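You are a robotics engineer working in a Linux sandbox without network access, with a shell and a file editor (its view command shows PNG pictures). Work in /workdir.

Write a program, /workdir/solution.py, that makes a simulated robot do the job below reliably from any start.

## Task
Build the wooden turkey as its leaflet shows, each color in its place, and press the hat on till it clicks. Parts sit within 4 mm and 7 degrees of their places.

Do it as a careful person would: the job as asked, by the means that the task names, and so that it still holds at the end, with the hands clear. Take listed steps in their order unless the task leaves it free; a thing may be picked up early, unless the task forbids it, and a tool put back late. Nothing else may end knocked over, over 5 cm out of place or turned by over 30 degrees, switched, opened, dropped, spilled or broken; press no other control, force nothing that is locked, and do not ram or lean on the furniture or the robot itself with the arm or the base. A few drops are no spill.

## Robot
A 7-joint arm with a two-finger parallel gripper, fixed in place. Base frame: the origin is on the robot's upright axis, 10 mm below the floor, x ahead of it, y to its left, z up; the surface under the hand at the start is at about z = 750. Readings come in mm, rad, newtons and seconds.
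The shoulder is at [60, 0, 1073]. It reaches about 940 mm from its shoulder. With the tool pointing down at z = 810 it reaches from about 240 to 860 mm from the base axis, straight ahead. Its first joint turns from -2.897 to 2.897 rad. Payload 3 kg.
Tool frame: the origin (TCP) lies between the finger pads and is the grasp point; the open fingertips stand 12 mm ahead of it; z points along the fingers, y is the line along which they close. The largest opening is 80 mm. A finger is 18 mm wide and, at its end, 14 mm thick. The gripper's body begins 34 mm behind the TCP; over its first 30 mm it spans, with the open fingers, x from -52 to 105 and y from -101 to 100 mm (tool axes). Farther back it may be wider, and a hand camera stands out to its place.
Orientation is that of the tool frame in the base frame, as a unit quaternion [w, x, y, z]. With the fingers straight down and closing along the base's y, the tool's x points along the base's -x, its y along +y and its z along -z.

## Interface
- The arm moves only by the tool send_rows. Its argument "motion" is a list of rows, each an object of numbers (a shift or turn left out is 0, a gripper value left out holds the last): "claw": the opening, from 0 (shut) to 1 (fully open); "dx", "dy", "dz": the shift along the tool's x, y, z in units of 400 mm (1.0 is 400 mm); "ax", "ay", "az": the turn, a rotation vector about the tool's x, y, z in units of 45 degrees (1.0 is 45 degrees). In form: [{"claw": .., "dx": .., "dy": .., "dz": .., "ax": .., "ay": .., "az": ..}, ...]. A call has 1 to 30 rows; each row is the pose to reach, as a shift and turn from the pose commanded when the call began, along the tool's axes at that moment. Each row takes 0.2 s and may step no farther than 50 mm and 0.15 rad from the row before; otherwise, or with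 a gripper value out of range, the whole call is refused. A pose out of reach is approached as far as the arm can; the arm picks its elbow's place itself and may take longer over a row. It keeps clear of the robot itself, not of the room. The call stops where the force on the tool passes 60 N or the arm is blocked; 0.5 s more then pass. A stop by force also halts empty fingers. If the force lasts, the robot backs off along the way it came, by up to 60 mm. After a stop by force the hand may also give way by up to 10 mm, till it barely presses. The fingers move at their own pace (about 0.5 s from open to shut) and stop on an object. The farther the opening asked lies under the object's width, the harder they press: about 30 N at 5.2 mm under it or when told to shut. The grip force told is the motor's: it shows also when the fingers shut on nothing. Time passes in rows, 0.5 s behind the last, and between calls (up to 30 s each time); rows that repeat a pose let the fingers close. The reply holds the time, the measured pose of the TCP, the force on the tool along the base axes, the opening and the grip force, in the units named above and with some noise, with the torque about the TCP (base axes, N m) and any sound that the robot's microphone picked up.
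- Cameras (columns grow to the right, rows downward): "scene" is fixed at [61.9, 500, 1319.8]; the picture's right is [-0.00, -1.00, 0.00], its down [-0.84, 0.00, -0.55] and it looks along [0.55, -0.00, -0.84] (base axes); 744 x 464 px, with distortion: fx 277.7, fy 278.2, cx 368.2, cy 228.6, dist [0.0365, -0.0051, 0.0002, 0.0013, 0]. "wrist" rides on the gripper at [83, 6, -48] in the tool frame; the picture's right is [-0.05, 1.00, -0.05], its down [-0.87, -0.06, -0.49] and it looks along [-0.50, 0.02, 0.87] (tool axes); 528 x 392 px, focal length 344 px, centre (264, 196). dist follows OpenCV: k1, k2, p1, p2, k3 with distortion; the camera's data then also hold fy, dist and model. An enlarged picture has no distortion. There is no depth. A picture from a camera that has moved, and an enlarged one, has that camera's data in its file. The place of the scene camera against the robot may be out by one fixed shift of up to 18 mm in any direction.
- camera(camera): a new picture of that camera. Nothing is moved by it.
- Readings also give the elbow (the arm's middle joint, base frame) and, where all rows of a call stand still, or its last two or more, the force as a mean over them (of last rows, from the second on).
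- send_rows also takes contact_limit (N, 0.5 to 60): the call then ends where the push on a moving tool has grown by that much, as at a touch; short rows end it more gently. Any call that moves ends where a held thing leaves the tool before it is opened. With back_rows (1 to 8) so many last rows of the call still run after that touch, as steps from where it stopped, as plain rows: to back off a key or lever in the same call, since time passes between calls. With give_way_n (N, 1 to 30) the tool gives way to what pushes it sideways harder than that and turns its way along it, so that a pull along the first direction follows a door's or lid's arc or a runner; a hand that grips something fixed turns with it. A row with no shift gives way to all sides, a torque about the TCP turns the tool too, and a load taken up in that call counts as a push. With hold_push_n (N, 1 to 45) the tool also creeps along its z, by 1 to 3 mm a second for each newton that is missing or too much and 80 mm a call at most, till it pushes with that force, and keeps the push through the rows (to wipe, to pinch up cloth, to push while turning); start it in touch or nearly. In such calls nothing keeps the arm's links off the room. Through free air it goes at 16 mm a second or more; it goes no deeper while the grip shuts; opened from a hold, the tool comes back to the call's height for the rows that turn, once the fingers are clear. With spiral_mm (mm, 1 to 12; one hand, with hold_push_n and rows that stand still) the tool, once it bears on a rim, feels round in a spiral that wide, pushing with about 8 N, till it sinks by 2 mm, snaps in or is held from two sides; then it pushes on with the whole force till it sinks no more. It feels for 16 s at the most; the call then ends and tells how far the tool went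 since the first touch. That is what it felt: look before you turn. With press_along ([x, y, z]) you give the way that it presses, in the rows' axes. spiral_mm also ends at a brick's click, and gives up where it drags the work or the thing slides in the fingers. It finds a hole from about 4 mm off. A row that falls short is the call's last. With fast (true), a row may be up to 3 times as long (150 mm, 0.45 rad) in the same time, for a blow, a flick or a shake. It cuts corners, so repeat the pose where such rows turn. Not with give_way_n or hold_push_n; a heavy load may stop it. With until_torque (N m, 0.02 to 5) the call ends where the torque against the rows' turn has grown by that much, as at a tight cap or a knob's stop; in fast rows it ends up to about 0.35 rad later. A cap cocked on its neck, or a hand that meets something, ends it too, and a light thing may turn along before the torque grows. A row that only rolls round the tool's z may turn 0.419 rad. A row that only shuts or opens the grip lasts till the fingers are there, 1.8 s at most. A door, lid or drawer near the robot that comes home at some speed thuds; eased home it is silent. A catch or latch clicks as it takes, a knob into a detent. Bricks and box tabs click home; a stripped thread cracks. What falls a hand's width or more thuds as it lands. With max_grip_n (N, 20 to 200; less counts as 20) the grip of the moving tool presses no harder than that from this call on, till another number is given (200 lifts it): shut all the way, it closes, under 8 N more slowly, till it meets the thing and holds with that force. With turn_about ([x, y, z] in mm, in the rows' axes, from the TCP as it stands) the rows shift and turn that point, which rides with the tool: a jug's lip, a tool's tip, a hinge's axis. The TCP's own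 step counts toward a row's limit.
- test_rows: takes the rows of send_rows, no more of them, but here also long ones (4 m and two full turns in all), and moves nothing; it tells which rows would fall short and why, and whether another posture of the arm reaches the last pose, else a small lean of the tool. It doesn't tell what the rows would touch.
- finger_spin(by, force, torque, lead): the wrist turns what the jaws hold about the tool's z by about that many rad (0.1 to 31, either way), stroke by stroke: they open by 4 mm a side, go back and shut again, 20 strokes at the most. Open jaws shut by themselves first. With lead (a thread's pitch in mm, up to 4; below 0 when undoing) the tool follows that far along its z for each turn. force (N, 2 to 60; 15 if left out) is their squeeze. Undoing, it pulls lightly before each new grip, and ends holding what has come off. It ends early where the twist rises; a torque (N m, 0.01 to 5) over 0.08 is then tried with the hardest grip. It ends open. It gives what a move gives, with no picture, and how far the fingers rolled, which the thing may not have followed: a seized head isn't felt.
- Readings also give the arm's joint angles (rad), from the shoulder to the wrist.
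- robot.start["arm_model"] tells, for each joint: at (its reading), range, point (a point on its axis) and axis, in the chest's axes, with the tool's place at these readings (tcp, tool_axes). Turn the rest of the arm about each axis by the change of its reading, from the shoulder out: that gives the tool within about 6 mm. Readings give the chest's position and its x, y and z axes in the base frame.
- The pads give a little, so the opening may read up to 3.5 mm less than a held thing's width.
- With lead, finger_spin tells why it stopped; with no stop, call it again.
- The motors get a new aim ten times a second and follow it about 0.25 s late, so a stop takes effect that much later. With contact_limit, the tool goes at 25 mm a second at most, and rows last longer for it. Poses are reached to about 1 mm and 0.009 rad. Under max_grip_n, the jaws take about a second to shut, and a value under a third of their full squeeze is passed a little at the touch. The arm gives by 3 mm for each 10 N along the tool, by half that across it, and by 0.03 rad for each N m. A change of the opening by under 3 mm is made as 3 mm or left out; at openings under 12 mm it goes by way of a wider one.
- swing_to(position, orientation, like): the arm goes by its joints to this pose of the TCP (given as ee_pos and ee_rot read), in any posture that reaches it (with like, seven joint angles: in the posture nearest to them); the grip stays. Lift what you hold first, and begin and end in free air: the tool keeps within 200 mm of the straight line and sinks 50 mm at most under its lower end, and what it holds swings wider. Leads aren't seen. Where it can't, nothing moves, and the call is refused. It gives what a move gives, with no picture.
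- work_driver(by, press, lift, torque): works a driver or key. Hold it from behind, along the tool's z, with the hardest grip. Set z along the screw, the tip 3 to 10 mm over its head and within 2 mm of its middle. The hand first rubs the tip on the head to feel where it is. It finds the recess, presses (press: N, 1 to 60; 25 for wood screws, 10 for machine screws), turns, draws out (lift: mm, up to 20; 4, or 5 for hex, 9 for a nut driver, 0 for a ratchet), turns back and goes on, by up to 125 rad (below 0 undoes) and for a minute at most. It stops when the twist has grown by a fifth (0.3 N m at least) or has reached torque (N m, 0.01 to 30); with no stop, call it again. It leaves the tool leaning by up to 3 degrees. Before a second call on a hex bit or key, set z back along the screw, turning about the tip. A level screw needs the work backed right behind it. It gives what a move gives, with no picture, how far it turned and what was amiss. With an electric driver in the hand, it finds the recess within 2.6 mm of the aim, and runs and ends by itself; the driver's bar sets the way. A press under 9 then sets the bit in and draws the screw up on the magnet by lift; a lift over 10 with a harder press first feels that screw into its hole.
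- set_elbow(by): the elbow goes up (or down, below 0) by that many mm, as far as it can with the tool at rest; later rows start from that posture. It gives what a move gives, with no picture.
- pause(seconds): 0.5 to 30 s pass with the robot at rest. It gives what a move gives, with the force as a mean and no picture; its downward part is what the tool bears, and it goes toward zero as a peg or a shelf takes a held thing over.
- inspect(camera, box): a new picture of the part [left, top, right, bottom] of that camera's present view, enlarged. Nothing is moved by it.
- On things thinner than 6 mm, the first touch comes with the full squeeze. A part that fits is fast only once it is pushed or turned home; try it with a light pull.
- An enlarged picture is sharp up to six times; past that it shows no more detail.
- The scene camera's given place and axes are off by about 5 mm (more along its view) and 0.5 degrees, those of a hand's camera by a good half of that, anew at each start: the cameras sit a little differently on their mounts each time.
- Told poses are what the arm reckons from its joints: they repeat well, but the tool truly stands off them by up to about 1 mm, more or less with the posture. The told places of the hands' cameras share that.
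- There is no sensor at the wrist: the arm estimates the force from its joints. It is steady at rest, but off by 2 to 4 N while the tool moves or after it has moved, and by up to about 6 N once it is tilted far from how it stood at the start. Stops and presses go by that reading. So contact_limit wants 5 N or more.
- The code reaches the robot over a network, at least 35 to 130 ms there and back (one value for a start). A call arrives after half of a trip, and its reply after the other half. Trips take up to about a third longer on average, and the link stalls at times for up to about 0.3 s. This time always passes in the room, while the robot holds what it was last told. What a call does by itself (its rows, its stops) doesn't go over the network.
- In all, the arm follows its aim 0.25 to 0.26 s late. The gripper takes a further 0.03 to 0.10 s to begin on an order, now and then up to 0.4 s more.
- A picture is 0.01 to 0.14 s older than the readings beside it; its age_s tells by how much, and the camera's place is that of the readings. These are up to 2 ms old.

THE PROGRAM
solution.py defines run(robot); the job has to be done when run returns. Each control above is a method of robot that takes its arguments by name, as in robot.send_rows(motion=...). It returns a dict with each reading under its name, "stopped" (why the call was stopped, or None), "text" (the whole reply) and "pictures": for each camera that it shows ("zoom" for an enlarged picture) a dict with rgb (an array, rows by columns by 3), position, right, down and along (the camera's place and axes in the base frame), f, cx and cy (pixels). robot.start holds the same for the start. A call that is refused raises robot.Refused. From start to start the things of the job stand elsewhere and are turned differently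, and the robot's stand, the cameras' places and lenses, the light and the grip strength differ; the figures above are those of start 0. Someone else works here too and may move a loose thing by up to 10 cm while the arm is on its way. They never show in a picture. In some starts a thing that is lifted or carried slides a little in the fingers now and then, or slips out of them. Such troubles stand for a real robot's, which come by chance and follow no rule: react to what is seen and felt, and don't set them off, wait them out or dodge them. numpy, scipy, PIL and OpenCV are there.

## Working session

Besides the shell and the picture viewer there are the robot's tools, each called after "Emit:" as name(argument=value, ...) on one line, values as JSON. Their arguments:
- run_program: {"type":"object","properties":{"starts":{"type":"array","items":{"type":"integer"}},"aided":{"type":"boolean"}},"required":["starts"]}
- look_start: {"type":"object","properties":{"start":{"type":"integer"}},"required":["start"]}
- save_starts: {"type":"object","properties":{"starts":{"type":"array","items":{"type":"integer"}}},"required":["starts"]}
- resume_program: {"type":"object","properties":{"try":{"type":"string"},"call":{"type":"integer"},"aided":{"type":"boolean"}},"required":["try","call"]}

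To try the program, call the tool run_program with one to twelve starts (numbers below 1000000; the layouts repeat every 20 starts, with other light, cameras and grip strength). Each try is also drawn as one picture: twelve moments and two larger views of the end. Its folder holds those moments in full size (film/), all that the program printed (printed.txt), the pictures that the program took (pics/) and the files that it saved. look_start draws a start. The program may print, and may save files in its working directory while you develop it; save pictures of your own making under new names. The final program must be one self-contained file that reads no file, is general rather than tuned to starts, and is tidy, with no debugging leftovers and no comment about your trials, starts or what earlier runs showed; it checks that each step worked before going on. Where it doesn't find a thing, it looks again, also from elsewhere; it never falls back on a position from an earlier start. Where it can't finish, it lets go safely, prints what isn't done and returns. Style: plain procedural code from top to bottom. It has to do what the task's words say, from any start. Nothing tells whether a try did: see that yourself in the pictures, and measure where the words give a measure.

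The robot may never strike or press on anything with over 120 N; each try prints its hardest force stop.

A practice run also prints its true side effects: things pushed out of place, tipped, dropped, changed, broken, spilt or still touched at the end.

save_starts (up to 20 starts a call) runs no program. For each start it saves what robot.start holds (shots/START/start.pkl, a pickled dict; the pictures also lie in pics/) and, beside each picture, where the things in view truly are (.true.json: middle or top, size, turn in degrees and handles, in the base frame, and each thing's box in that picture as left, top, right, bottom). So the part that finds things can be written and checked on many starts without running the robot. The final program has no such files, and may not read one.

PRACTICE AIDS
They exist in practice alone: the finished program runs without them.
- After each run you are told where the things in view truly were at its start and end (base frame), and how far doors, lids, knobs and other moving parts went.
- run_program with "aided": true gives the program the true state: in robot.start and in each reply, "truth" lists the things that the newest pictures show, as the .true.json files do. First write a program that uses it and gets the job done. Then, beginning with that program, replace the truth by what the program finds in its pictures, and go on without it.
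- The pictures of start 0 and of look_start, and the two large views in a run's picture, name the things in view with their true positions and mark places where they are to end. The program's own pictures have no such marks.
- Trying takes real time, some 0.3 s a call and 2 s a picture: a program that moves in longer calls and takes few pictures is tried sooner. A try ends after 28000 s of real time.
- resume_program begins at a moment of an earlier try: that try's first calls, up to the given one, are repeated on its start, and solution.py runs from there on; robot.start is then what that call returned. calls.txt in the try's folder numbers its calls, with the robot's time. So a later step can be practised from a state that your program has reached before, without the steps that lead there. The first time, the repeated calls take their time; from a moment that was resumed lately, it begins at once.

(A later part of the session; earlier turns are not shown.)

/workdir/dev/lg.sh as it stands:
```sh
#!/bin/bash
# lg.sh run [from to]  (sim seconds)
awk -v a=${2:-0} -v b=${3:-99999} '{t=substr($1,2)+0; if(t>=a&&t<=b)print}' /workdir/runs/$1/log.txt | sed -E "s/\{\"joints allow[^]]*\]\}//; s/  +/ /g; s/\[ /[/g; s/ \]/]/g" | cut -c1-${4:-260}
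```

```bash
cd /workdir; grep -nE "TROUBLE|DROP|DRAG|FETCH|EXAMINE|find" runs/036_start102/log.txt | sed -E "s/  +/ /g" | cut -c1-230 | tail -40
```

```text
314:[1513|230] DROP wing
315:[1516|230] TROUBLE call 933 the dark wing slipped out of the fingers 0.0 ['run:2035', 'build:1976', 'advance:1903', 'put:1813', 'travel:789', 'drop:2169', 'note:702']
327:[1605|243] find wing dark 0.64 (array([752., -80., 755.]), 81)
330:[1636|251] EXAMINE dark wing 278 [0.87, 0.87, 0.87, 0.09, 0.14, 0.23, 0.25] [ 0.8 1.2 0.8 0.7 -1.1 0.2] at [ 633.5 -144. 779.3] lean 3.3
331:[1636|254] FETCH call 1010 dark wing cost 2.2 w 33.4 tilt 31 to body
345:[1698|256] EXAMINE dark wing 287 [0.84, 0.78, 0.11, 0.78, 0.38, 0.84, 0.17, 0.27] [-0.1 0.5 0.3 -0.4 -0.4 -0.4] at [751.8 -80. 755.3] lean 80.1
346:[1698|257] DRAG call 1049 dark wing (array([748., -89., 777.]), 0, array([ 15., -37., 0.]))
350:[1727|258] TROUBLE call 1066 the dark wing is not where it was 79.8 ['run:2035', 'build:1976', 'advance:1893', 'examine:1601']
363:[1814|270] find wing dark 0.65 (array([757., -83., 750.]), 90)
366:[1841|274] EXAMINE dark wing 315 [0.79, 0.79, 0.13, 0.79, 0.48, 0.71, 0.22, 0.3] [-1.5 0. 0.1 -0. 2.2 0. ] at [757. -82.5 749.8] lean 90.0
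367:[1841|305] FETCH call 1142 dark wing cost 16.8 w 12.9 tilt 0 to None
377:[1921|307] EXAMINE dark wing 323 [0.76, 0.76, 0.18, 0.8, 0.65, 0.82, 0.26, 0.22] [ 0.2 0.1 0.7 0.1 -0.4 -0.7] at [ 648.2 -217.3 764.9] lean 90.3
378:[1921|309] FETCH call 1175 dark wing cost 7.3 w 33.4 tilt 24 to body
424:[2068|317] EXAMINE brown head 347 [0.72, 0.7, 0.7, 0.7] [ 1.1 0.4 0.4 0.3 -0.5 -15.5] at [ 635.6 -396.6 750.7] lean 82.5
425:[2068|328] DRAG call 1268 brown head (array([ 616., -403., 785.]), 0, array([-74., 31., 0.]))
429:[2110|329] TROUBLE call 1285 the brown head is not where it was 79.8 ['run:2035', 'build:1976', 'advance:1893', 'examine:1601']
443:[2198|333] find head brown 0.72 (array([ 647., -380., 751.]), 82)
446:[2216|337] EXAMINE brown head 375 [0.73, 0.73, 0.73, 0.74] [ 0.8 0.4 0.1 0. -0.2 -12.3] at [ 646.4 -379.3 750.7] lean 82.7
447:[2243|348] FETCH call 1372 brown head cost 4.3 w 34.4 tilt 33 to holder
452:[2270|348] DROP head
453:[2273|348] TROUBLE call 1391 the brown head slipped out of the fingers 0.0 ['run:2035', 'build:1976', 'advance:1903', 'put:1813', 'travel:789', 'drop:2169', 'note:702']
467:[2362|357] find head brown 0.44 (array([676., -13., 752.]), 83)
470:[2386|361] EXAMINE brown head 406 [0.49, 0.59, 0.59, 0.59] [ 0.5 -0. -0.3 -0.4 0.1 177.7] at [672.5 -20.9 754.5] lean 83.0
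471:[2386|363] FETCH call 1469 brown head cost 3.1 w 2.2 tilt 17 to None
474:[2402|363] TROUBLE call 1479 the brown head slipped out of the fingers 0.0 ['run:2035', 'build:1976', 'advance:1901', 'fetch:1630', 'move:720', 'try_move:716', 'note:702']
489:[2493|373] find head brown 0.53 (array([678., -24., 751.]), 82)
492:[2521|377] EXAMINE brown head 433 [0.6, 0.51, 0.6, 0.6] [ 0.5 -0.2 0.4 0.2 0.7 -2.3] at [677.6 -24.6 751.7] lean 82.0
493:[2521|379] FETCH call 1561 brown head cost 3.1 w 9.1 tilt 8 to None
496:[2536|379] TROUBLE call 1570 the fingers missed the brown head 4.2 ['run:2035', 'build:1976', 'advance:1901', 'fetch:1626']
513:[2652|387] EXAMINE brown head 460 [0.61, 0.61, 0.61, 0.61] [ 0.6 -0.8 0.4 -0.4 0.3 9. ] at [676.5 -27.1 753.3] lean 82.4
514:[2652|388] FETCH call 1651 brown head cost 2.9 w 17.4 tilt 18 to None
520:[2678|389] TROUBLE call 1669 the brown head slipped out of the fingers 0.0 ['run:2035', 'build:1976', 'advance:1903', 'put:1819', 'move:720', 'try_move:716', 'note:702']
536:[2771|398] find head brown 0.55 (array([703., 10., 751.]), 82)
539:[2794|402] EXAMINE brown head 489 [0.54, 0.53, 0.54, 0.53] [-0.6 1.1 0.1 0.5 0.3 7. ] at [702.9 9.5 750.9] lean 82.5
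540:[2794|404] FETCH call 1749 brown head cost 2.6 w 6.0 tilt 18 to None
543:[2810|404] TROUBLE call 1759 the fingers missed the brown head 0.0 ['run:2035', 'build:1976', 'advance:1901', 'fetch:1626']
558:[2903|413] find head brown 0.5 (array([703., 20., 750.]), 82)
561:[2927|417] EXAMINE brown head 516 [0.56, 0.54, 0.56, 0.56] [-0.9 1.2 0.1 0.7 0.4 6.1] at [703.5 19.9 750.7] lean 82.4
562:[2927|419] FETCH call 1840 brown head cost 3.0 w 6.0 tilt 18 to None
565:[2942|419] TROUBLE call 1850 the fingers missed the brown head 0.0 ['run:2035', 'build:1976', 'advance:1901', 'fetch:1626']
```

```bash
cd /workdir; cat dev/src/3_arm.py; sed -n 48,85p dev/src/4_find.py
```

```text
# ---------------------------------------------------------------- the arm and the room that it needs

FINGER_PIECES = (box((-9, 9), (0, 15), (12, -6)),
                 np.vstack([box((-9, 9), (4, 15), (-6,)), box((-11, 11), (8, 26.5), (-24, -40))]))
HAND_PIECES = (np.vstack([box((-19, 19), (-101, 101), (-34,)), box((-32, 32), (-104, 104), (-100,))]),
               box((-52, 0), (-20, 20), (-40, -85)), box((-55, 55), (-95, 95), (-105, -165)),
               box((-50, 50), (-50, 50), (-100, -265)))
CAMERA_CASE = box((-22, 22), (-22, 22), (-38, 2))


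def arm_at(joints):
    """The tool's pose at some joint angles, a point on each joint's axis, and these axes."""
    arm, pose = W["arm"], W["chest"]
    points, axes = [], []
    for point, axis, angle in zip(arm["point"], arm["axis"], joints - arm["at"]):
        points.append(apply(pose, point))
        axes.append(pose[:3, :3] @ axis)
        pose = pose @ shift(point) @ turn(*np.degrees(axis * angle)) @ shift(-point)
    return pose @ arm["tool"], np.array(points), np.array(axes)


def strain(joints):
    """How awkward a posture is: twisted, stretched or near a joint's limit. Returns its slope too."""
    low, high = W["arm"]["range"].T
    twist = joints * (0, 0, 1, 0, 0.7, 0, 0)
    over = joints - np.clip(joints, low + 0.35, high - 0.35)
    return twist @ joints + 20 * over @ over, twist + 3 * over


def posture_for(target, joints=None, leeway=0.0):
    """Joint angles that reach a pose, starting from the given ones, or None. Plans leave some leeway unused."""
    if joints is None:
        bearing = np.radians(heading(apply(target, (0, 0, -200))))
        level = target[:2, 0] + target[:2, 2] * target[2, 0] / max(1 - target[2, 2], 0.1)
        roll = (bearing - np.radians(heading(-level)) + 3.93) % (2 * np.pi) - 3.93
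        joints = np.array([bearing, 0.2, 0, 2.0, 0, 0.95, roll])
    low, high = (W["arm"]["range"] + (-leeway, leeway)).T
    for count in range(40):
        tool, points, axes = arm_at(joints)
        error = np.r_[(target[:3, 3] - tool[:3, 3]) / 400, rotation_vector(target[:3, :3] @ tool[:3, :3].T)]
        if count > 7 and np.linalg.norm(error) < 0.002:
            return joints
        slopes = np.c_[np.cross(axes, tool[:3, 3] - points) / 400, axes].T
        ease, free = -0.25 * 0.9 ** count * strain(joints)[1], np.ones(7)
        while True:
            usable = slopes * free
            step = ease * free + usable.T @ np.linalg.solve(usable @ usable.T + 0.002 * np.eye(6), error - usable @ ease)
            stuck = (joints <= low) & (step < 0) | (joints >= high) & (step > 0)
            if not stuck.any():
                break
            free[stuck] = 0
        joints = np.clip(joints + step / max(1, np.abs(step).max() / 0.5), low, high)
    return None


def surroundings(*left_out):
    """Points on all that stands on the table. The tail feathers wobble, so a finger may brush them."""
    clouds = [W["clutter"]]
    for thing in known_things(*left_out):
        if thing["kind"] == "large" and thing["base"]:
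            clouds.append(apply(thing["pose"], shape("large")["cloud"] * (0.78, 0, 1)))
        elif thing["kind"] != "rack":
            clouds.append(cloud_of(thing))
    return cKDTree(np.vstack(clouds))


def gap_to(pieces, points):
    return min((points @ faces[:, :3].T + faces[:, 3]).max(1).min(initial=40) for _, faces in pieces)


def hand_room(tool, opening, around):
    """The least gap between the hand and what is around. That of the fingers, which is surer, counts more."""
    local = apply(inverse(tool), around.data)
    local = local[(local[:, 2] < 50) & (np.abs(local[:, 1]) < 145) & (np.abs(local[:, 0] - 28) < 125)]
    beside = np.c_[local[:, 0], np.abs(local[:, 1]) - opening / 2, local[:, 2]]
    corners = apply(tool, np.vstack([piece[0] for piece in W["hand"]]))
    to_fence = -(corners[:, :2] @ W["fence"][:, :2].T + W["fence"][:, 2]).max()
    to_ground = min(corners[:, 2].min() - RACK_TOP, tool[2, 3]) - W["table"]
    fingers = gap_to(W["finger"], beside[np.abs(local[:, 0]) < 50])
    return min(gap_to(W["hand"], local), to_ground, to_fence, 2.5 * fingers, fingers + 6)


def arm_room(joints, around):
    _, points, axes = arm_at(joints)
    centres = np.vstack([np.linspace(points[3], points[4], 5), points[5] + np.outer((-70, 70), axes[5])])
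    return min(around.query(centres, distance_upper_bound=110)[0].min(), centres[:, 2].min() - W["table"]) - 65


# ---------------------------------------------------------------- moving and looking

class OutOfReach(RuntimeError):
    """The arm can't get to a pose."""


def note(reply, target=None):
    """Takes down a reply's readings. Tells whether the tool got to where it was sent."""
    tool = shift(reply["ee_pos"])
    tool[:3, :3] = Rotation.from_quat(np.roll(reply["ee_rot"], -1)).as_matrix()
    target = W.get("aim", tool) if target is None else target
    arrived = (not reply["stopped"] and distance(tool, target) < 4
               and np.linalg.norm(rotation_vector(inverse(tool) @ target)) < 0.04)
    gave_up = not arrived or "out of reach" in reply["text"]
    W.update(tool=tool, aim=tool if gave_up else target, joints=np.array(reply["joint angles"]), reply=reply,
             opening=reply["gripper_width"], force=np.array(reply["wrist_force"]))
    W["clicked"] |= any(word in str(reply.get("heard")) for word in ("snap", "click"))
    part = W["held"]
    if part and W["opening"] < 1.5:
        part["pose"] = W["held"] = None
        raise RuntimeError(f"the {name_of(part)} slipped out of the fingers")
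    if part:
        part["pose"] = tool @ W["in hand"]
    return arrived


def try_move(robot, target, step=40, **options):
    """Goes straight to a pose. Tells whether the tool got there."""
    way = inverse(W["aim"]) @ target
    path, spin = way[:3, 3], rotation_vector(way)
    count = min(30, int(max(np.linalg.norm(path) / step, np.linalg.norm(spin) / 0.14)) + 1)
    change = np.r_[path / 400, spin / (np.pi / 4)]
    rows = [dict(zip(("dx", "dy", "dz", "ax", "ay", "az"), (change * (i + 1) / count).tolist()))
            for i in range(count)]
    return note(robot.send_rows(motion=rows, **options), target)


def move(robot, target, step=40, **options):
    if not try_move(robot, target, step, **options):
        stopped = W["reply"]["stopped"]
        raise RuntimeError(f"a move was {stopped}") if stopped else OutOfReach("a move fell short")


def set_grip(robot, opening, force=70):
    note(robot.send_rows(motion=[{"claw": float(min(opening / 80, 1))}] * 2, max_grip_n=force))


def raised(pose, height):
    """A pose lifted to a height; at the edge of the arm's reach it is drawn in as well."""
    rise = max(0.0, height - pose[2, 3])
    wrist = apply(pose, (0, 0, -200))[:2]
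    inward = np.clip((np.linalg.norm(wrist) - 680) / 250, 0, 0.4) * rise
    return shift(*-unit(wrist) * inward, rise) @ pose


def swing_is_free(first, last, around, margin=22):
    for joints in np.linspace(first, last, int(np.abs(last - first).max() / 0.05) + 2):
        tool = arm_at(joints)[0]
        room = min(hand_room(tool, W["opening"], around), arm_room(joints, around))
        if W["held"]:
            load = cloud_of(dict(W["held"], pose=tool @ W["in hand"]))
            room = min(room, around.query(load[::3], distance_upper_bound=30)[0].min(), load[:, 2].min() - W["table"])
        if room < margin:
            return False
    return True


def swing(robot, goal, joints, halvings=3):
    """Goes to a pose by the joints, in shorter stretches where the arm declines that."""
    try:
        reply = robot.swing_to(position=goal[:3, 3].tolist(), like=joints.tolist(),
                               orientation=np.roll(Rotation.from_matrix(goal[:3, :3]).as_quat(), 1).tolist())
    except robot.Refused:
        if not halvings:
            return move(robot, goal)
        between = (W["joints"] + joints) / 2
        swing(robot, arm_at(between)[0], between, halvings - 1)
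        return swing(robot, goal, joints, halvings - 1)
    if not note(reply, goal):
        raise RuntimeError(f"a swing fell short ({reply['stopped']})")


def way_up(pose, joints, height, around):
    """A pose lifted to a height, and its joints or None. The hand is set more upright where the arm needs that."""
    up, axis = raised(pose, height), unit(np.cross(pose[:3, 2], (0, 0, -1)))
    if height <= pose[2, 3]:
        return pose, joints
    for angle in np.arange(0, min(31, (height - pose[2, 3]) / 4), 10):
        eased = shift(up[:3, 3]) @ turn(*axis * angle) @ shift(-up[:3, 3]) @ up
        there = posture_for(eased, joints, 0.05)
        if there is not None and (angle == 0 or swing_is_free(joints, there, around, 6)):
            return eased, there
    return up, None


def travel(robot, goal, joints=None):
    """Goes to a pose over everything in between, and no higher than that takes."""
    joints = posture_for(goal, joints, 0.05)
    if joints is None:
        raise OutOfReach("a pose is out of reach")
    around = surroundings(W["held"])
    for height in np.arange(min(W["aim"][2, 3], goal[2, 3]), W["table"] + 560, 25):
        (up, first), (over, last) = way_up(W["aim"], W["joints"], height, around), way_up(goal, joints, height, around)
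        if first is None or last is None or not swing_is_free(first, last, around):
            continue
        if distance(up, W["aim"]) > 1:
            move(robot, up)
        swing(robot, over, last)
        if distance(over, goal) > 1:
            move(robot, goal, 30)
        return
    raise OutOfReach("there is no free way to a pose")


def look(robot, points=None, camera="wrist"):
    """A picture taken at rest, enlarged so that it just holds some points."""
    note(robot.pause(seconds=0.5))
    lens = W["lenses"][camera]
    size = np.array(lens["rgb"].shape[1::-1])
    centre = half = size / 2
    if points is not None:
        pose = eye(lens) if lens["fixed"] else W["tool"] @ W["camera"] @ W["mount"]
        pixels = np.clip(project(lens, points, pose), 0, size)
        half = size * np.clip(0.56 * (np.ptp(pixels, axis=0) / size).max(), 0.1, 0.5)
        centre = np.clip((pixels.min(0) + pixels.max(0)) / 2, half, size - half)
    reply = robot.inspect(camera=camera, box=np.round(np.r_[centre - half, centre + half]).astype(int).tolist())
    return picture_from(reply["pictures"]["zoom"], lens["fixed"])


def view_pose(target, bearing, slant, away):
    """The tool's pose from which the camera sees a point, looking along a bearing, slanted from straight down."""
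    along = W["camera"][:3, 2]
    pose = turn(z=bearing) @ turn(y=180 + np.degrees(np.arctan2(-along[0], along[2])) - slant)
    return shift(target - apply(pose @ W["camera"], (0, 0, away))) @ pose


def look_from(robot, views, points=None):
    """Pictures from some poses. The camera rolls or draws back where it must; failing that, a view is left out."""
    pictures = []
    for pose in views:
        around = surroundings(W["held"])
        for back, roll in itertools.product(range(0, 200, 25), (0, -35, 35)):
            view = pose @ W["camera"] @ turn(z=roll) @ shift(0, 0, -back) @ inverse(W["camera"])
            joints = posture_for(view) if hand_room(view, W["opening"], around) > 30 else None
            if joints is not None and strain(joints)[0] < 2.5 and swing_is_free(joints, joints, around):
                with contextlib.suppress(OutOfReach):
                    travel(robot, view, joints)
                    pictures.append(look(robot, points))
                break
    return pictures


def likely_spots(pictures, tone, height, size, count):
    """Where the pictures agree on a patch of a tone, about that large and that high over the table."""
    points = GRID + (0, 0, W["table"] + height)
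    total, views = 0, 1
    for picture in pictures:
        seen = in_sight(picture, points, of_kind("leaflet", "body", *KIT))
        image = tone_map(picture, tone, picture["f"] / 400)
        total, views = total + seen * sample(image, project(picture, points)), views + seen
    votes = (total / views).astype(np.float32)
    votes = cv2.GaussianBlur(votes, (0, 0), size / 16) - 0.8 * cv2.GaussianBlur(votes, (0, 0), size / 4)
    peaks = (votes == cv2.dilate(votes, np.ones((11, 11)))) & (votes > 0.04)
    return points[peaks][np.argsort(-votes[peaks])[:count]]


def best_views(pictures, spot, count=5):
    seeing = [picture for picture in pictures if in_sight(picture, spot[None])[0]]
    return sorted(seeing, key=lambda picture: -pixels_per_mm(picture, spot))[:count]


def neighbours(thing, pose):
    """What may hide a thing that has some pose, with what rides on it."""
    spot, before = middle_of(dict(thing, pose=pose)), thing["pose"]
    thing["pose"] = pose
    found = [dict(other) for other in known_things(thing, W["held"]) if other["kind"] not in ("rack", "leaflet")
             and np.linalg.norm(middle_of(other) - spot) < 130 + shape(other["kind"])["radius"]]
    thing["pose"] = before
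    known_things()
    return found


def settle(thing, pose, pictures):
    """Fits a thing from a rough pose. Returns how well the pictures bear it out, and the pose."""
    others, trials, fits = neighbours(thing, pose), [(1, pose, (6, 6, W["table doubt"], 0.1, 0.1, 4))], []
    if thing["kind"] in KIT:
        trials = [(1, pose, (4, 4, 2, 2, 2, 8) if lean(pose) < 10 else (4, 4, 4, 8, 8, 8))]
    if thing["kind"] in ("hat", "pumpkin"):  # it may be propped on the edge of a rack
        trials.append((0.93, pose, (5, 5, 5, 15, 15, 15)))
```

```bash
cd /workdir; grep -nE "TROUBLE|DROP|DRAG|BODY|find" runs/036_start119/log.txt | sed -E "s/  +/ /g" | cut -c1-200 | tail -50
```

```text
42:[182|28] TROUBLE call 133 the red large slipped out of the fingers 0.0 ['run:2035', 'build:1976', 'advance:1903', 'put:1821', 'drop:2169', 'note:702']
44:[246|30] BODY 57 [0.9, 0.9, 0.4, 0.4] [-0.5 0.1 -0.2 0. 0. -0.2]
46:[266|31] find large red 0.69 (array([453., 234., 764.]), 102)
47:[266|33] PUSHBODY None
95:[438|44] DRAG call 323 red large (array([455., 190., 772.]), 0, array([-57., -57., 0.]))
99:[471|45] TROUBLE call 341 the red large is not where it was 80.0 ['run:2035', 'build:1976', 'advance:1893', 'examine:1601']
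101:[533|47] BODY 112 [0.89, 0.87, 0.55, 0.32] [-0.5 -0. 0.2 0. 0. -0.2]
106:[554|49] find large red 0.69 (array([453., 230., 762.]), 101)
107:[554|52] PUSHBODY None
132:[647|55] TROUBLE call 473 the yellow large slipped out of the fingers 0.0 ['run:2035', 'build:1976', 'advance:1903', 'put:1813', 'travel:789', 'swing:760', 'note:702']
134:[710|58] BODY 149 [0.87, 0.85, 0.52, 0.51] [-0.6 -0.1 0.2 -0. 0. -0.3]
140:[731|60] find large yellow 0.7 (array([311., 623., 759.]), 90)
141:[731|63] PUSHBODY None
171:[873|76] TROUBLE call 624 the body is not where it was 54.0 ['run:2035', 'build:1978', 'check_turkey:1914']
176:[911|85] find body None 0.3 False
177:[911|85] TROUBLE call 667 the body was not found 54.0 ['run:2032', 'look_again:2000']
179:[958|92] find body None 0.49 (array([417., 390., 798.]), 0)
180:[983|93] BODY 206 [0.83, 0.81, 0.52, 0.52] [-0.4 0. 0.1 -0. 0.1 -0.1]
187:[1000|96] PUSHBODY None
197:[1043|103] DROP small
198:[1045|103] TROUBLE call 762 the cream small slipped out of the fingers 0.0 ['run:2035', 'build:1976', 'advance:1903', 'put:1821', 'drop:2169', 'note:702']
201:[1107|106] BODY 235 [0.85, 0.81, 0.5, 0.5] [-0.4 0.3 0.3 0. 0. 0.1]
208:[1124|116] find small cream 0.47 (array([482., 239., 757.]), 83)
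209:[1124|118] PUSHBODY None
227:[1201|126] DRAG call 878 cream small (array([488., 230., 774.]), 25, array([37., 15., 0.]))
306:[1518|158] DROP wing
307:[1520|158] TROUBLE call 1078 the dark wing slipped out of the fingers 0.0 ['run:2035', 'build:1976', 'advance:1903', 'put:1821', 'drop:2169', 'note:702']
309:[1578|159] BODY 315 [0.82, 0.79, 0.48, 0.19] [-0.2 0.3 0. -0. -0. 0. ]
320:[1595|171] find wing dark 0.61 (array([486., 270., 764.]), 115)
321:[1595|173] PUSHBODY None
339:[1679|183] DRAG call 1194 dark wing (array([487., 262., 781.]), 25, array([-113., -113., 0.]))
341:[1717|184] TROUBLE call 1213 the dark wing is not where it was 80.0 ['run:2035', 'build:1976', 'advance:1893', 'examine:1601']
343:[1778|186] BODY 352 [0.82, 0.77, 0.49, 0.46] [-0.5 -0.1 0.4 -0. -0. -0.2]
355:[1795|198] find wing dark 0.58 (array([480., 264., 762.]), 112)
356:[1795|200] PUSHBODY None
411:[2055|249] DRAG call 1425 brown head (array([620., 80., 803.]), 0, array([-111., -46., 0.]))
415:[2093|249] TROUBLE call 1442 the brown head is not where it was 80.0 ['run:2035', 'build:1976', 'advance:1893', 'examine:1601']
418:[2149|251] BODY 412 [0.8, 0.76, 0.45, 0.27] [-0.2 0.3 0.2 0. -0. 0.1]
431:[2170|254] find head brown 0.87 (array([589., 89., 767.]), 83)
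432:[2170|256] PUSHBODY None
455:[2284|272] DROP head
456:[2286|272] TROUBLE call 1580 the brown head slipped out of the fingers 0.0 ['run:2035', 'build:1976', 'advance:1903', 'put:1821', 'drop:2169', 'note:702']
459:[2351|274] BODY 452 [0.71, 0.66, 0.42, 0.21] [-0.3 0.1 0.2 0. -0. -0.2]
472:[2369|282] find head brown 0.3 False
473:[2369|284] PUSHBODY None
475:[2369|284] TROUBLE call 1649 no brown head was found 13.0 ['run:2035', 'build:1976', 'advance:1889']
476:[2435|286] BODY 474 [0.7, 0.64, 0.43, 0.18] [-0.4 0.2 0.2 0. -0. -0. ]
489:[2452|294] find head brown 0.3 False
490:[2452|296] PUSHBODY None
492:[2452|296] TROUBLE call 1716 no brown head was found 13.0 ['run:2035', 'build:1976', 'advance:1889']
```

```bash
cd /workdir; for r in 119 102; do grep -nE -A4 "DRAG" runs/036_start$r/log.txt | sed -E "s/\{\"joints allow[^]]*\]\}//; s/  +/ /g" | cut -c1-190; done; dev/lg.sh 036_start119 731 990 200
```

```text
95:[438|44] DRAG call 323 red large (array([455., 190., 772.]), 0, array([-57., -57., 0.]))
96-[452|44] mv [-0.7 0.4 4.1] F [-0.5 1.6 2.4] stopped in row 12: the force on the tool changed by as much as was ask 
97-[453|44] mv [0.4 0.1 1. ] F [-4. 3.1 6.5] None 
98-[461|44] ADV call 332
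99-[471|45] TROUBLE call 341 the red large is not where it was 80.0 ['run:2035', 'build:1976', 'advance:1893', 'examine:1601']
--
227:[1201|126] DRAG call 878 cream small (array([488., 230., 774.]), 25, array([37., 15., 0.]))
228-[1217|126] mv [-0.3 0.5 2.9] F [-0.2 1.1 3. ] stopped in row 14: the force on the tool changed by as much as was ask 
229-[1218|126] mv [-0.3 0.2 1.4] F [-0.4 2.8 5.4] None 
230-[1220|126] mv [-0.6 -1.1 2.6] F [-7.3 0.8 9.2] None 
231-[1224|126] ADV call 888
--
339:[1679|183] DRAG call 1194 dark wing (array([487., 262., 781.]), 25, array([-113., -113., 0.]))
340-[1704|183] ADV call 1204
341-[1717|184] TROUBLE call 1213 the dark wing is not where it was 80.0 ['run:2035', 'build:1976', 'advance:1893', 'examine:1601']
342-[1748|184] mv [-0.3 0.9 -1.5] F [-1.4 1.5 1.3] None 
343-[1778|186] BODY 352 [0.82, 0.77, 0.49, 0.46] [-0.5 -0.1 0.4 -0. -0. -0.2]
--
411:[2055|249] DRAG call 1425 brown head (array([620., 80., 803.]), 0, array([-111., -46., 0.]))
412-[2073|249] mv [0.2 0. 2.2] F [-2.8 0.8 4.6] None 
413-[2074|249] mv [0.2 0. 1.5] F [-2.8 0.8 4.6] None 
414-[2082|249] ADV call 1433
415-[2093|249] TROUBLE call 1442 the brown head is not where it was 80.0 ['run:2035', 'build:1976', 'advance:1893', 'examine:1601']
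97:[528|130] DRAG call 324 red large (array([607., 308., 766.]), 0, array([37., 15., 0.]))
98-[547|130] mv [-0.3 -0.2 2.1] F [-1.3 -1.4 5.5] None 
99-[548|130] mv [-0.2 -0.2 1.5] F [-1.4 -1.4 5.4] None 
100-[550|130] mv [ 0.3 -0.5 1.4] F [-1.4 0.9 6.2] None 
101-[554|130] ADV call 332
--
226:[1059|176] DRAG call 664 cream small (array([377., 294., 787.]), 0, array([40., 0., 0.]))
227-[1073|176] mv [-0.1 -0.3 1.4] F [0.1 0.4 4. ] None 
228-[1079|176] ADV call 672
229-[1090|177] TROUBLE call 681 the cream small is not where it was 80.0 ['run:2035', 'build:1976', 'advance:1893', 'examine:1601']
230-[1157|179] BODY 204 [0.88, 0.85, 0.55, 0.53] [ 0.2 0.1 0.1 -0. -0. 0.1]
--
346:[1698|257] DRAG call 1049 dark wing (array([748., -89., 777.]), 0, array([ 15., -37., 0.]))
347-[1710|257] mv [0.3 0.2 3.6] F [1. 0.5 1. ] stopped in row 14: the force on the tool changed by as much as was ask 
348-[1711|257] mv [ 0.1 -0.3 1.4] F [2.4 1.8 2.8] None 
349-[1716|257] ADV call 1057
350-[1727|258] TROUBLE call 1066 the dark wing is not where it was 79.8 ['run:2035', 'build:1976', 'advance:1893', 'examine:1601']
--
425:[2068|328] DRAG call 1268 brown head (array([ 616., -403., 785.]), 0, array([-74., 31., 0.]))
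426-[2089|328] mv [-0.1 0.3 3.5] F [0.2 1.8 1.1] stopped in row 15: the force on the tool changed by as much as was ask 
427-[2090|328] mv [ 0.6 -0.2 1.7] F [-0.6 1.8 3.9] None 
428-[2098|328] ADV call 1276
429-[2110|329] TROUBLE call 1285 the brown head is not where it was 79.8 ['run:2035', 'build:1976', 'advance:1893', 'examine:1601']
[731|58] follow body [150, 151, 152, 153] [0.87, 0.87] [0. 0.1 -0. -0. -0. 0.1] 
[731|59] follow red large [150, 151, 152, 153] [0.97, 0.97] [-0.5 -0. 0.1 -1.3 2.5 0.8] 
[731|59] follow red large [150, 151, 152, 153] [0.55, 0.93] [-0.8 -0.2 -0. -2.2 3.3 -1.3] 
[731|59] follow orange large [150, 151, 152, 153] [0.97, 0.96] [-0.9 -0.6 0.2 -1.4 2.7 1.3] 
[731|59] follow orange large [150, 151, 152, 153] [0.91, 0.97] [0.4 0.3 0.1 -0.4 -3. -0.5] 
[731|60] find large yellow 0.7 (array([311., 623., 759.]), 90)
[731|63] PUSHBODY None
[731|63] ADV call 541
[746|64] EXAMINE yellow large 156 [0.86, 0.86, 0.02, 0.86, 0.21, 0.12, 0.14, 0.28] [-0.1 -0.3 -0.1 0. 0. 0.] at [310.7 622.7 758.6] lean 90.0
[746|72] FETCH call 550 yellow large cost 18.9 w 13.8 tilt 0 to None
[758|72] follow yellow large [157] [0.96, 0.96] [0. 0.1 -0. 0. -0.2 -0.] 
[761|72] follow yellow large [158] [0.95, 0.95] [0.2 0. 0.2 0. -0. 0.] 
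[770|72] hold 159 [0.94, 0.94, 0.94, 0.94] [0.3 -0.1 0.3 0.3 -0.3 0.5] w 12.7 
[770|72] PUT call 563 yellow large cost 18.9 to None
[774|72] hold 160 [0.93, 0.93, 0.93, 0.93] [0. 0. 0. 0. -0. -0.] w 12.7 
[780|72] hold 161 [0.95, 0.95, 0.95, 0.94] [0. -0. 0. 0. -0. -0.] w 12.7 
[786|72] mv [0.8 0.4 1.2] F [-0.6 0.6 3.9] None 
[786|72] set_in True [-0.1 0.2 0.9] true-est [-1. 0.2 0.6] tilt 90 89.7
[786|72] release F [-0.6 0.6 3.9]
[791|72] ADV call 574
[805|73] EXAMINE yellow large 164 [0.83, 0.83, 0.05, 0.83, 0.39, 0.32, 0.12, 0.24] [-0.6 0.4 0.4 0.5 -0.1 0.5] at [339.9 655.7 774.2] lean 90.1
[805|75] FETCH call 583 yellow large cost 9.9 w 45.7 tilt 2 to body
[813|75] follow yellow large [165] [0.96, 0.96] [0.3 0.2 0.3 0. 0.1 0.] 
[816|75] follow yellow large [166] [0.94, 0.94] [-0. -0.1 -0.2 -0. -0. 0.] 
[825|75] hold 167 [0.91, 0.91, 0.91, 0.88] [0.6 -1.2 -0. -0.8 -0.3 0.3] w 45.0 
[825|75] PUT call 596 yellow large cost 9.9 to body
[833|76] hold 168 [0.91, 0.91, 0.91, 0.89] [0. 0. 0. 0. -0. 0.] w 45.0 
[833|76] follow body [168] [] [-0. -0. -0. 0. 0. 0.] 
[839|76] hold 169 [0.91, 0.91, 0.91, 0.89] [-0. -0. 0. -0. -0. 0.] w 45.0 
[839|76] follow body [168, 169] [] [-0. -0. -0. 0. 0. 0.] 
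[846|76] mv [-0.2 0. 0.8] F [-3.6 -0.7 5.6] None 
[847|76] hold 170 [0.91, 0.91, 0.91, 0.91] [0. 0. 0. 0. 0. 0.] w 45.0 
[847|76] follow body [170] [] [-0. -0. -0. 0. 0. 0.] 
[847|76] set_in True [0.6 0.1 -0.4] true-est [0. -0.1 0.7] tilt 1 0.6
[847|76] release F [-3.3 -0.8 5.8]
[873|76] follow body [171, 172, 173, 174] [0.16, 0.24] [-0. -0. -0. 0. 0. 0.] NO
[873|76] TROUBLE call 624 the body is not where it was 54.0 ['run:2035', 'build:1978', 'check_turkey:1914']
[897|77] mv [1.2 -1.3 0.6] F [-2.1 1.8 -0.4] None 
[900|77] mv [-1.7 0.9 0.] F [-0.5 1.2 0.7] None 
[905|77] mv [-1.6 0.4 -0.3] F [0.9 0.2 0.2] None 
[910|77] mv [-1.7 0.1 0.3] F [-0.2 0.7 1.1] None 
[911|85] find body None 0.3 False
[911|85] TROUBLE call 667 the body was not found 54.0 ['run:2032', 'look_again:2000']
[944|85] mv [1.7 -0.4 0.5] F [-1.8 -0.9 2.1] None 
[958|92] find body None 0.49 (array([417., 390., 798.]), 0)
[983|93] BODY 206 [0.83, 0.81, 0.52, 0.52] [-0.4 0. 0.1 -0. 0.1 -0.1]
```

```bash
cd /workdir; export OMP_NUM_THREADS=1 OPENBLAS_NUM_THREADS=1; cat dev/show.py; cat dev/why.py; python dev/show.py 036_start119 3 0.9 168 169 170 171 172 174
```

```text
# show.py run cols scale n n n... : pictures with the overlay of the state before the fit (negative n: no overlay)
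from common import *
R=recs(sys.argv[1]);ims=[]
for a in sys.argv[4:]:
    n=abs(int(a));p=use(R[n]);th=[t for t in known_things() if t['kind'] not in('leaflet','rack')]
    im=draw(p,[],1)
    if a[0]!='-':
      for t in th:
        X,_,_=outline(t,p,80,blockers(p,[o for o in th if o is not t]))
        for q in project(p,X): cv2.circle(im,tuple(np.int32(q*16)),12,(0,255,0),-1,shift=4)
    cv2.putText(im,f"{n} {R[n][3][-2]}/{R[n][3][-1]}",(4,16),0,.5,(255,255,0),1);ims.append(im)
mont(ims,'view/s.png',int(sys.argv[2]),float(sys.argv[3]))
from common import *
def loadw(s):
    if s[0]=='w': w=pickle.load(open(f'dev/world/{s[1:]}.pkl','rb'));ans=w['ans']
    elif s.isdigit(): w,ans=pickle.load(open(f'dev/w_{s}.pkl','rb'))
    else: w=pickle.load(open(f'runs/{s}/w0.pkl','rb'));ans=w['ans']
    W.clear();W.update({'tones':{},'failed':[]},**w);W['shapes']={};'bearing' in W or W.update(bearing=heading(W['body bearing']))
    for g,(x,y) in zip(W['pegs'],PEGS): g['within']=sized(shift(x,y,PLATE_TOP))
    r=W['arm']['range']
    if r[0,0]<-2.77: r+=(.06,-.06);r[2]=(-1.1,1.1);r[3,0]=.62
    r[3,0]=.68
    return leaflet_steps(ans)
def mount_upto(steps,k):
    for kind,col,base,within in sum(steps[:k],[]):
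        p=[p for p in W['parts'] if p['kind']==kind and p['colour']==col and not p['base']][0];p.update(base=base,within=within)
    known_things()
def culprit(tool,op,part):
    res=[(hand_room(tool,op,cKDTree(np.zeros((1,3)))),'ground/fence'),(hand_room(tool,op,cKDTree(W['clutter']))+.01,'clutter')]
    for t in known_things(part):
        if t['kind']!='rack': res.append((hand_room(tool,op,cKDTree(apply(t['pose'],shape('large')['cloud']*(.78,0,1)) if t['kind']=='large' and t['base'] else cloud_of(t)))+.02,t['kind']))
    r=min(res);return f"{r[1]}{r[0]:.0f}"
def why(tool,op,ways,part,around):
    c=stop_cost(tool,op,ways,around,{})[0]
    if c<np.inf: return f'OK{c:.1f}'+culprit(tool,op,part)
    if hand_room(tool,op,around)<=1.5: return 'hit '+culprit(tool,op,part)
    j=posture_for(tool)
    if j is None: return 'reach'
    if arm_room(j,around)<5: return f'arm{arm_room(j,around):.0f}'
    for tag,way in (('back',tool[:3,2]*-HOVER),('out',ways[-1])):
        h=shift(way)@tool
        if posture_for(raised(h,h[2,3]+50),j) is None or posture_for(h,j) is None: return tag+' reach'
        for k,p in enumerate([shift(way/2)@tool]+[raised(h,h[2,3]+r) for r in (0,25,50)]):
            if hand_room(p,op,around)<=1.5: return f'{tag}{k} '+culprit(p,op,part)
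def table(part,place,take=True,leave=True):
    around=surroundings(part)
    for cost,grasp,G,w in grasps(part):
        s=f"c{cost:.1f} w{w:.0f} z{G[:3,2].round(2)} x{G[:3,0].round(1)} "
        if take: s+='| '+why(squared(part)@G,w+SLACK,ways_clear(part,part['pose'],way_out(squared(part)),around),part,around)
        if leave:
            goal=place[2]['pose']@place[3];s+=f' | {180-lean(goal@G):.0f} '+why(goal@G,w+SLACK,ways_clear(part,goal,way_out(goal),around),part,around)
        print(s)
def surveyed(run):
    if run.isdigit():
        P,st,ans=stock(int(run));P=[dict(p,fixed=False,maps={}) for p in survey_of(P)]
    else: R=recs(run);P=[use(r) for r in R if 'survey' in r[3]][:14]
    loadw(run);W.setdefault('held',None);return P
ALL='021_start43 022_start40 021_start41 022_start42 022_start44 50 51 52 53 54 55 56 57 58 59'.split()
```

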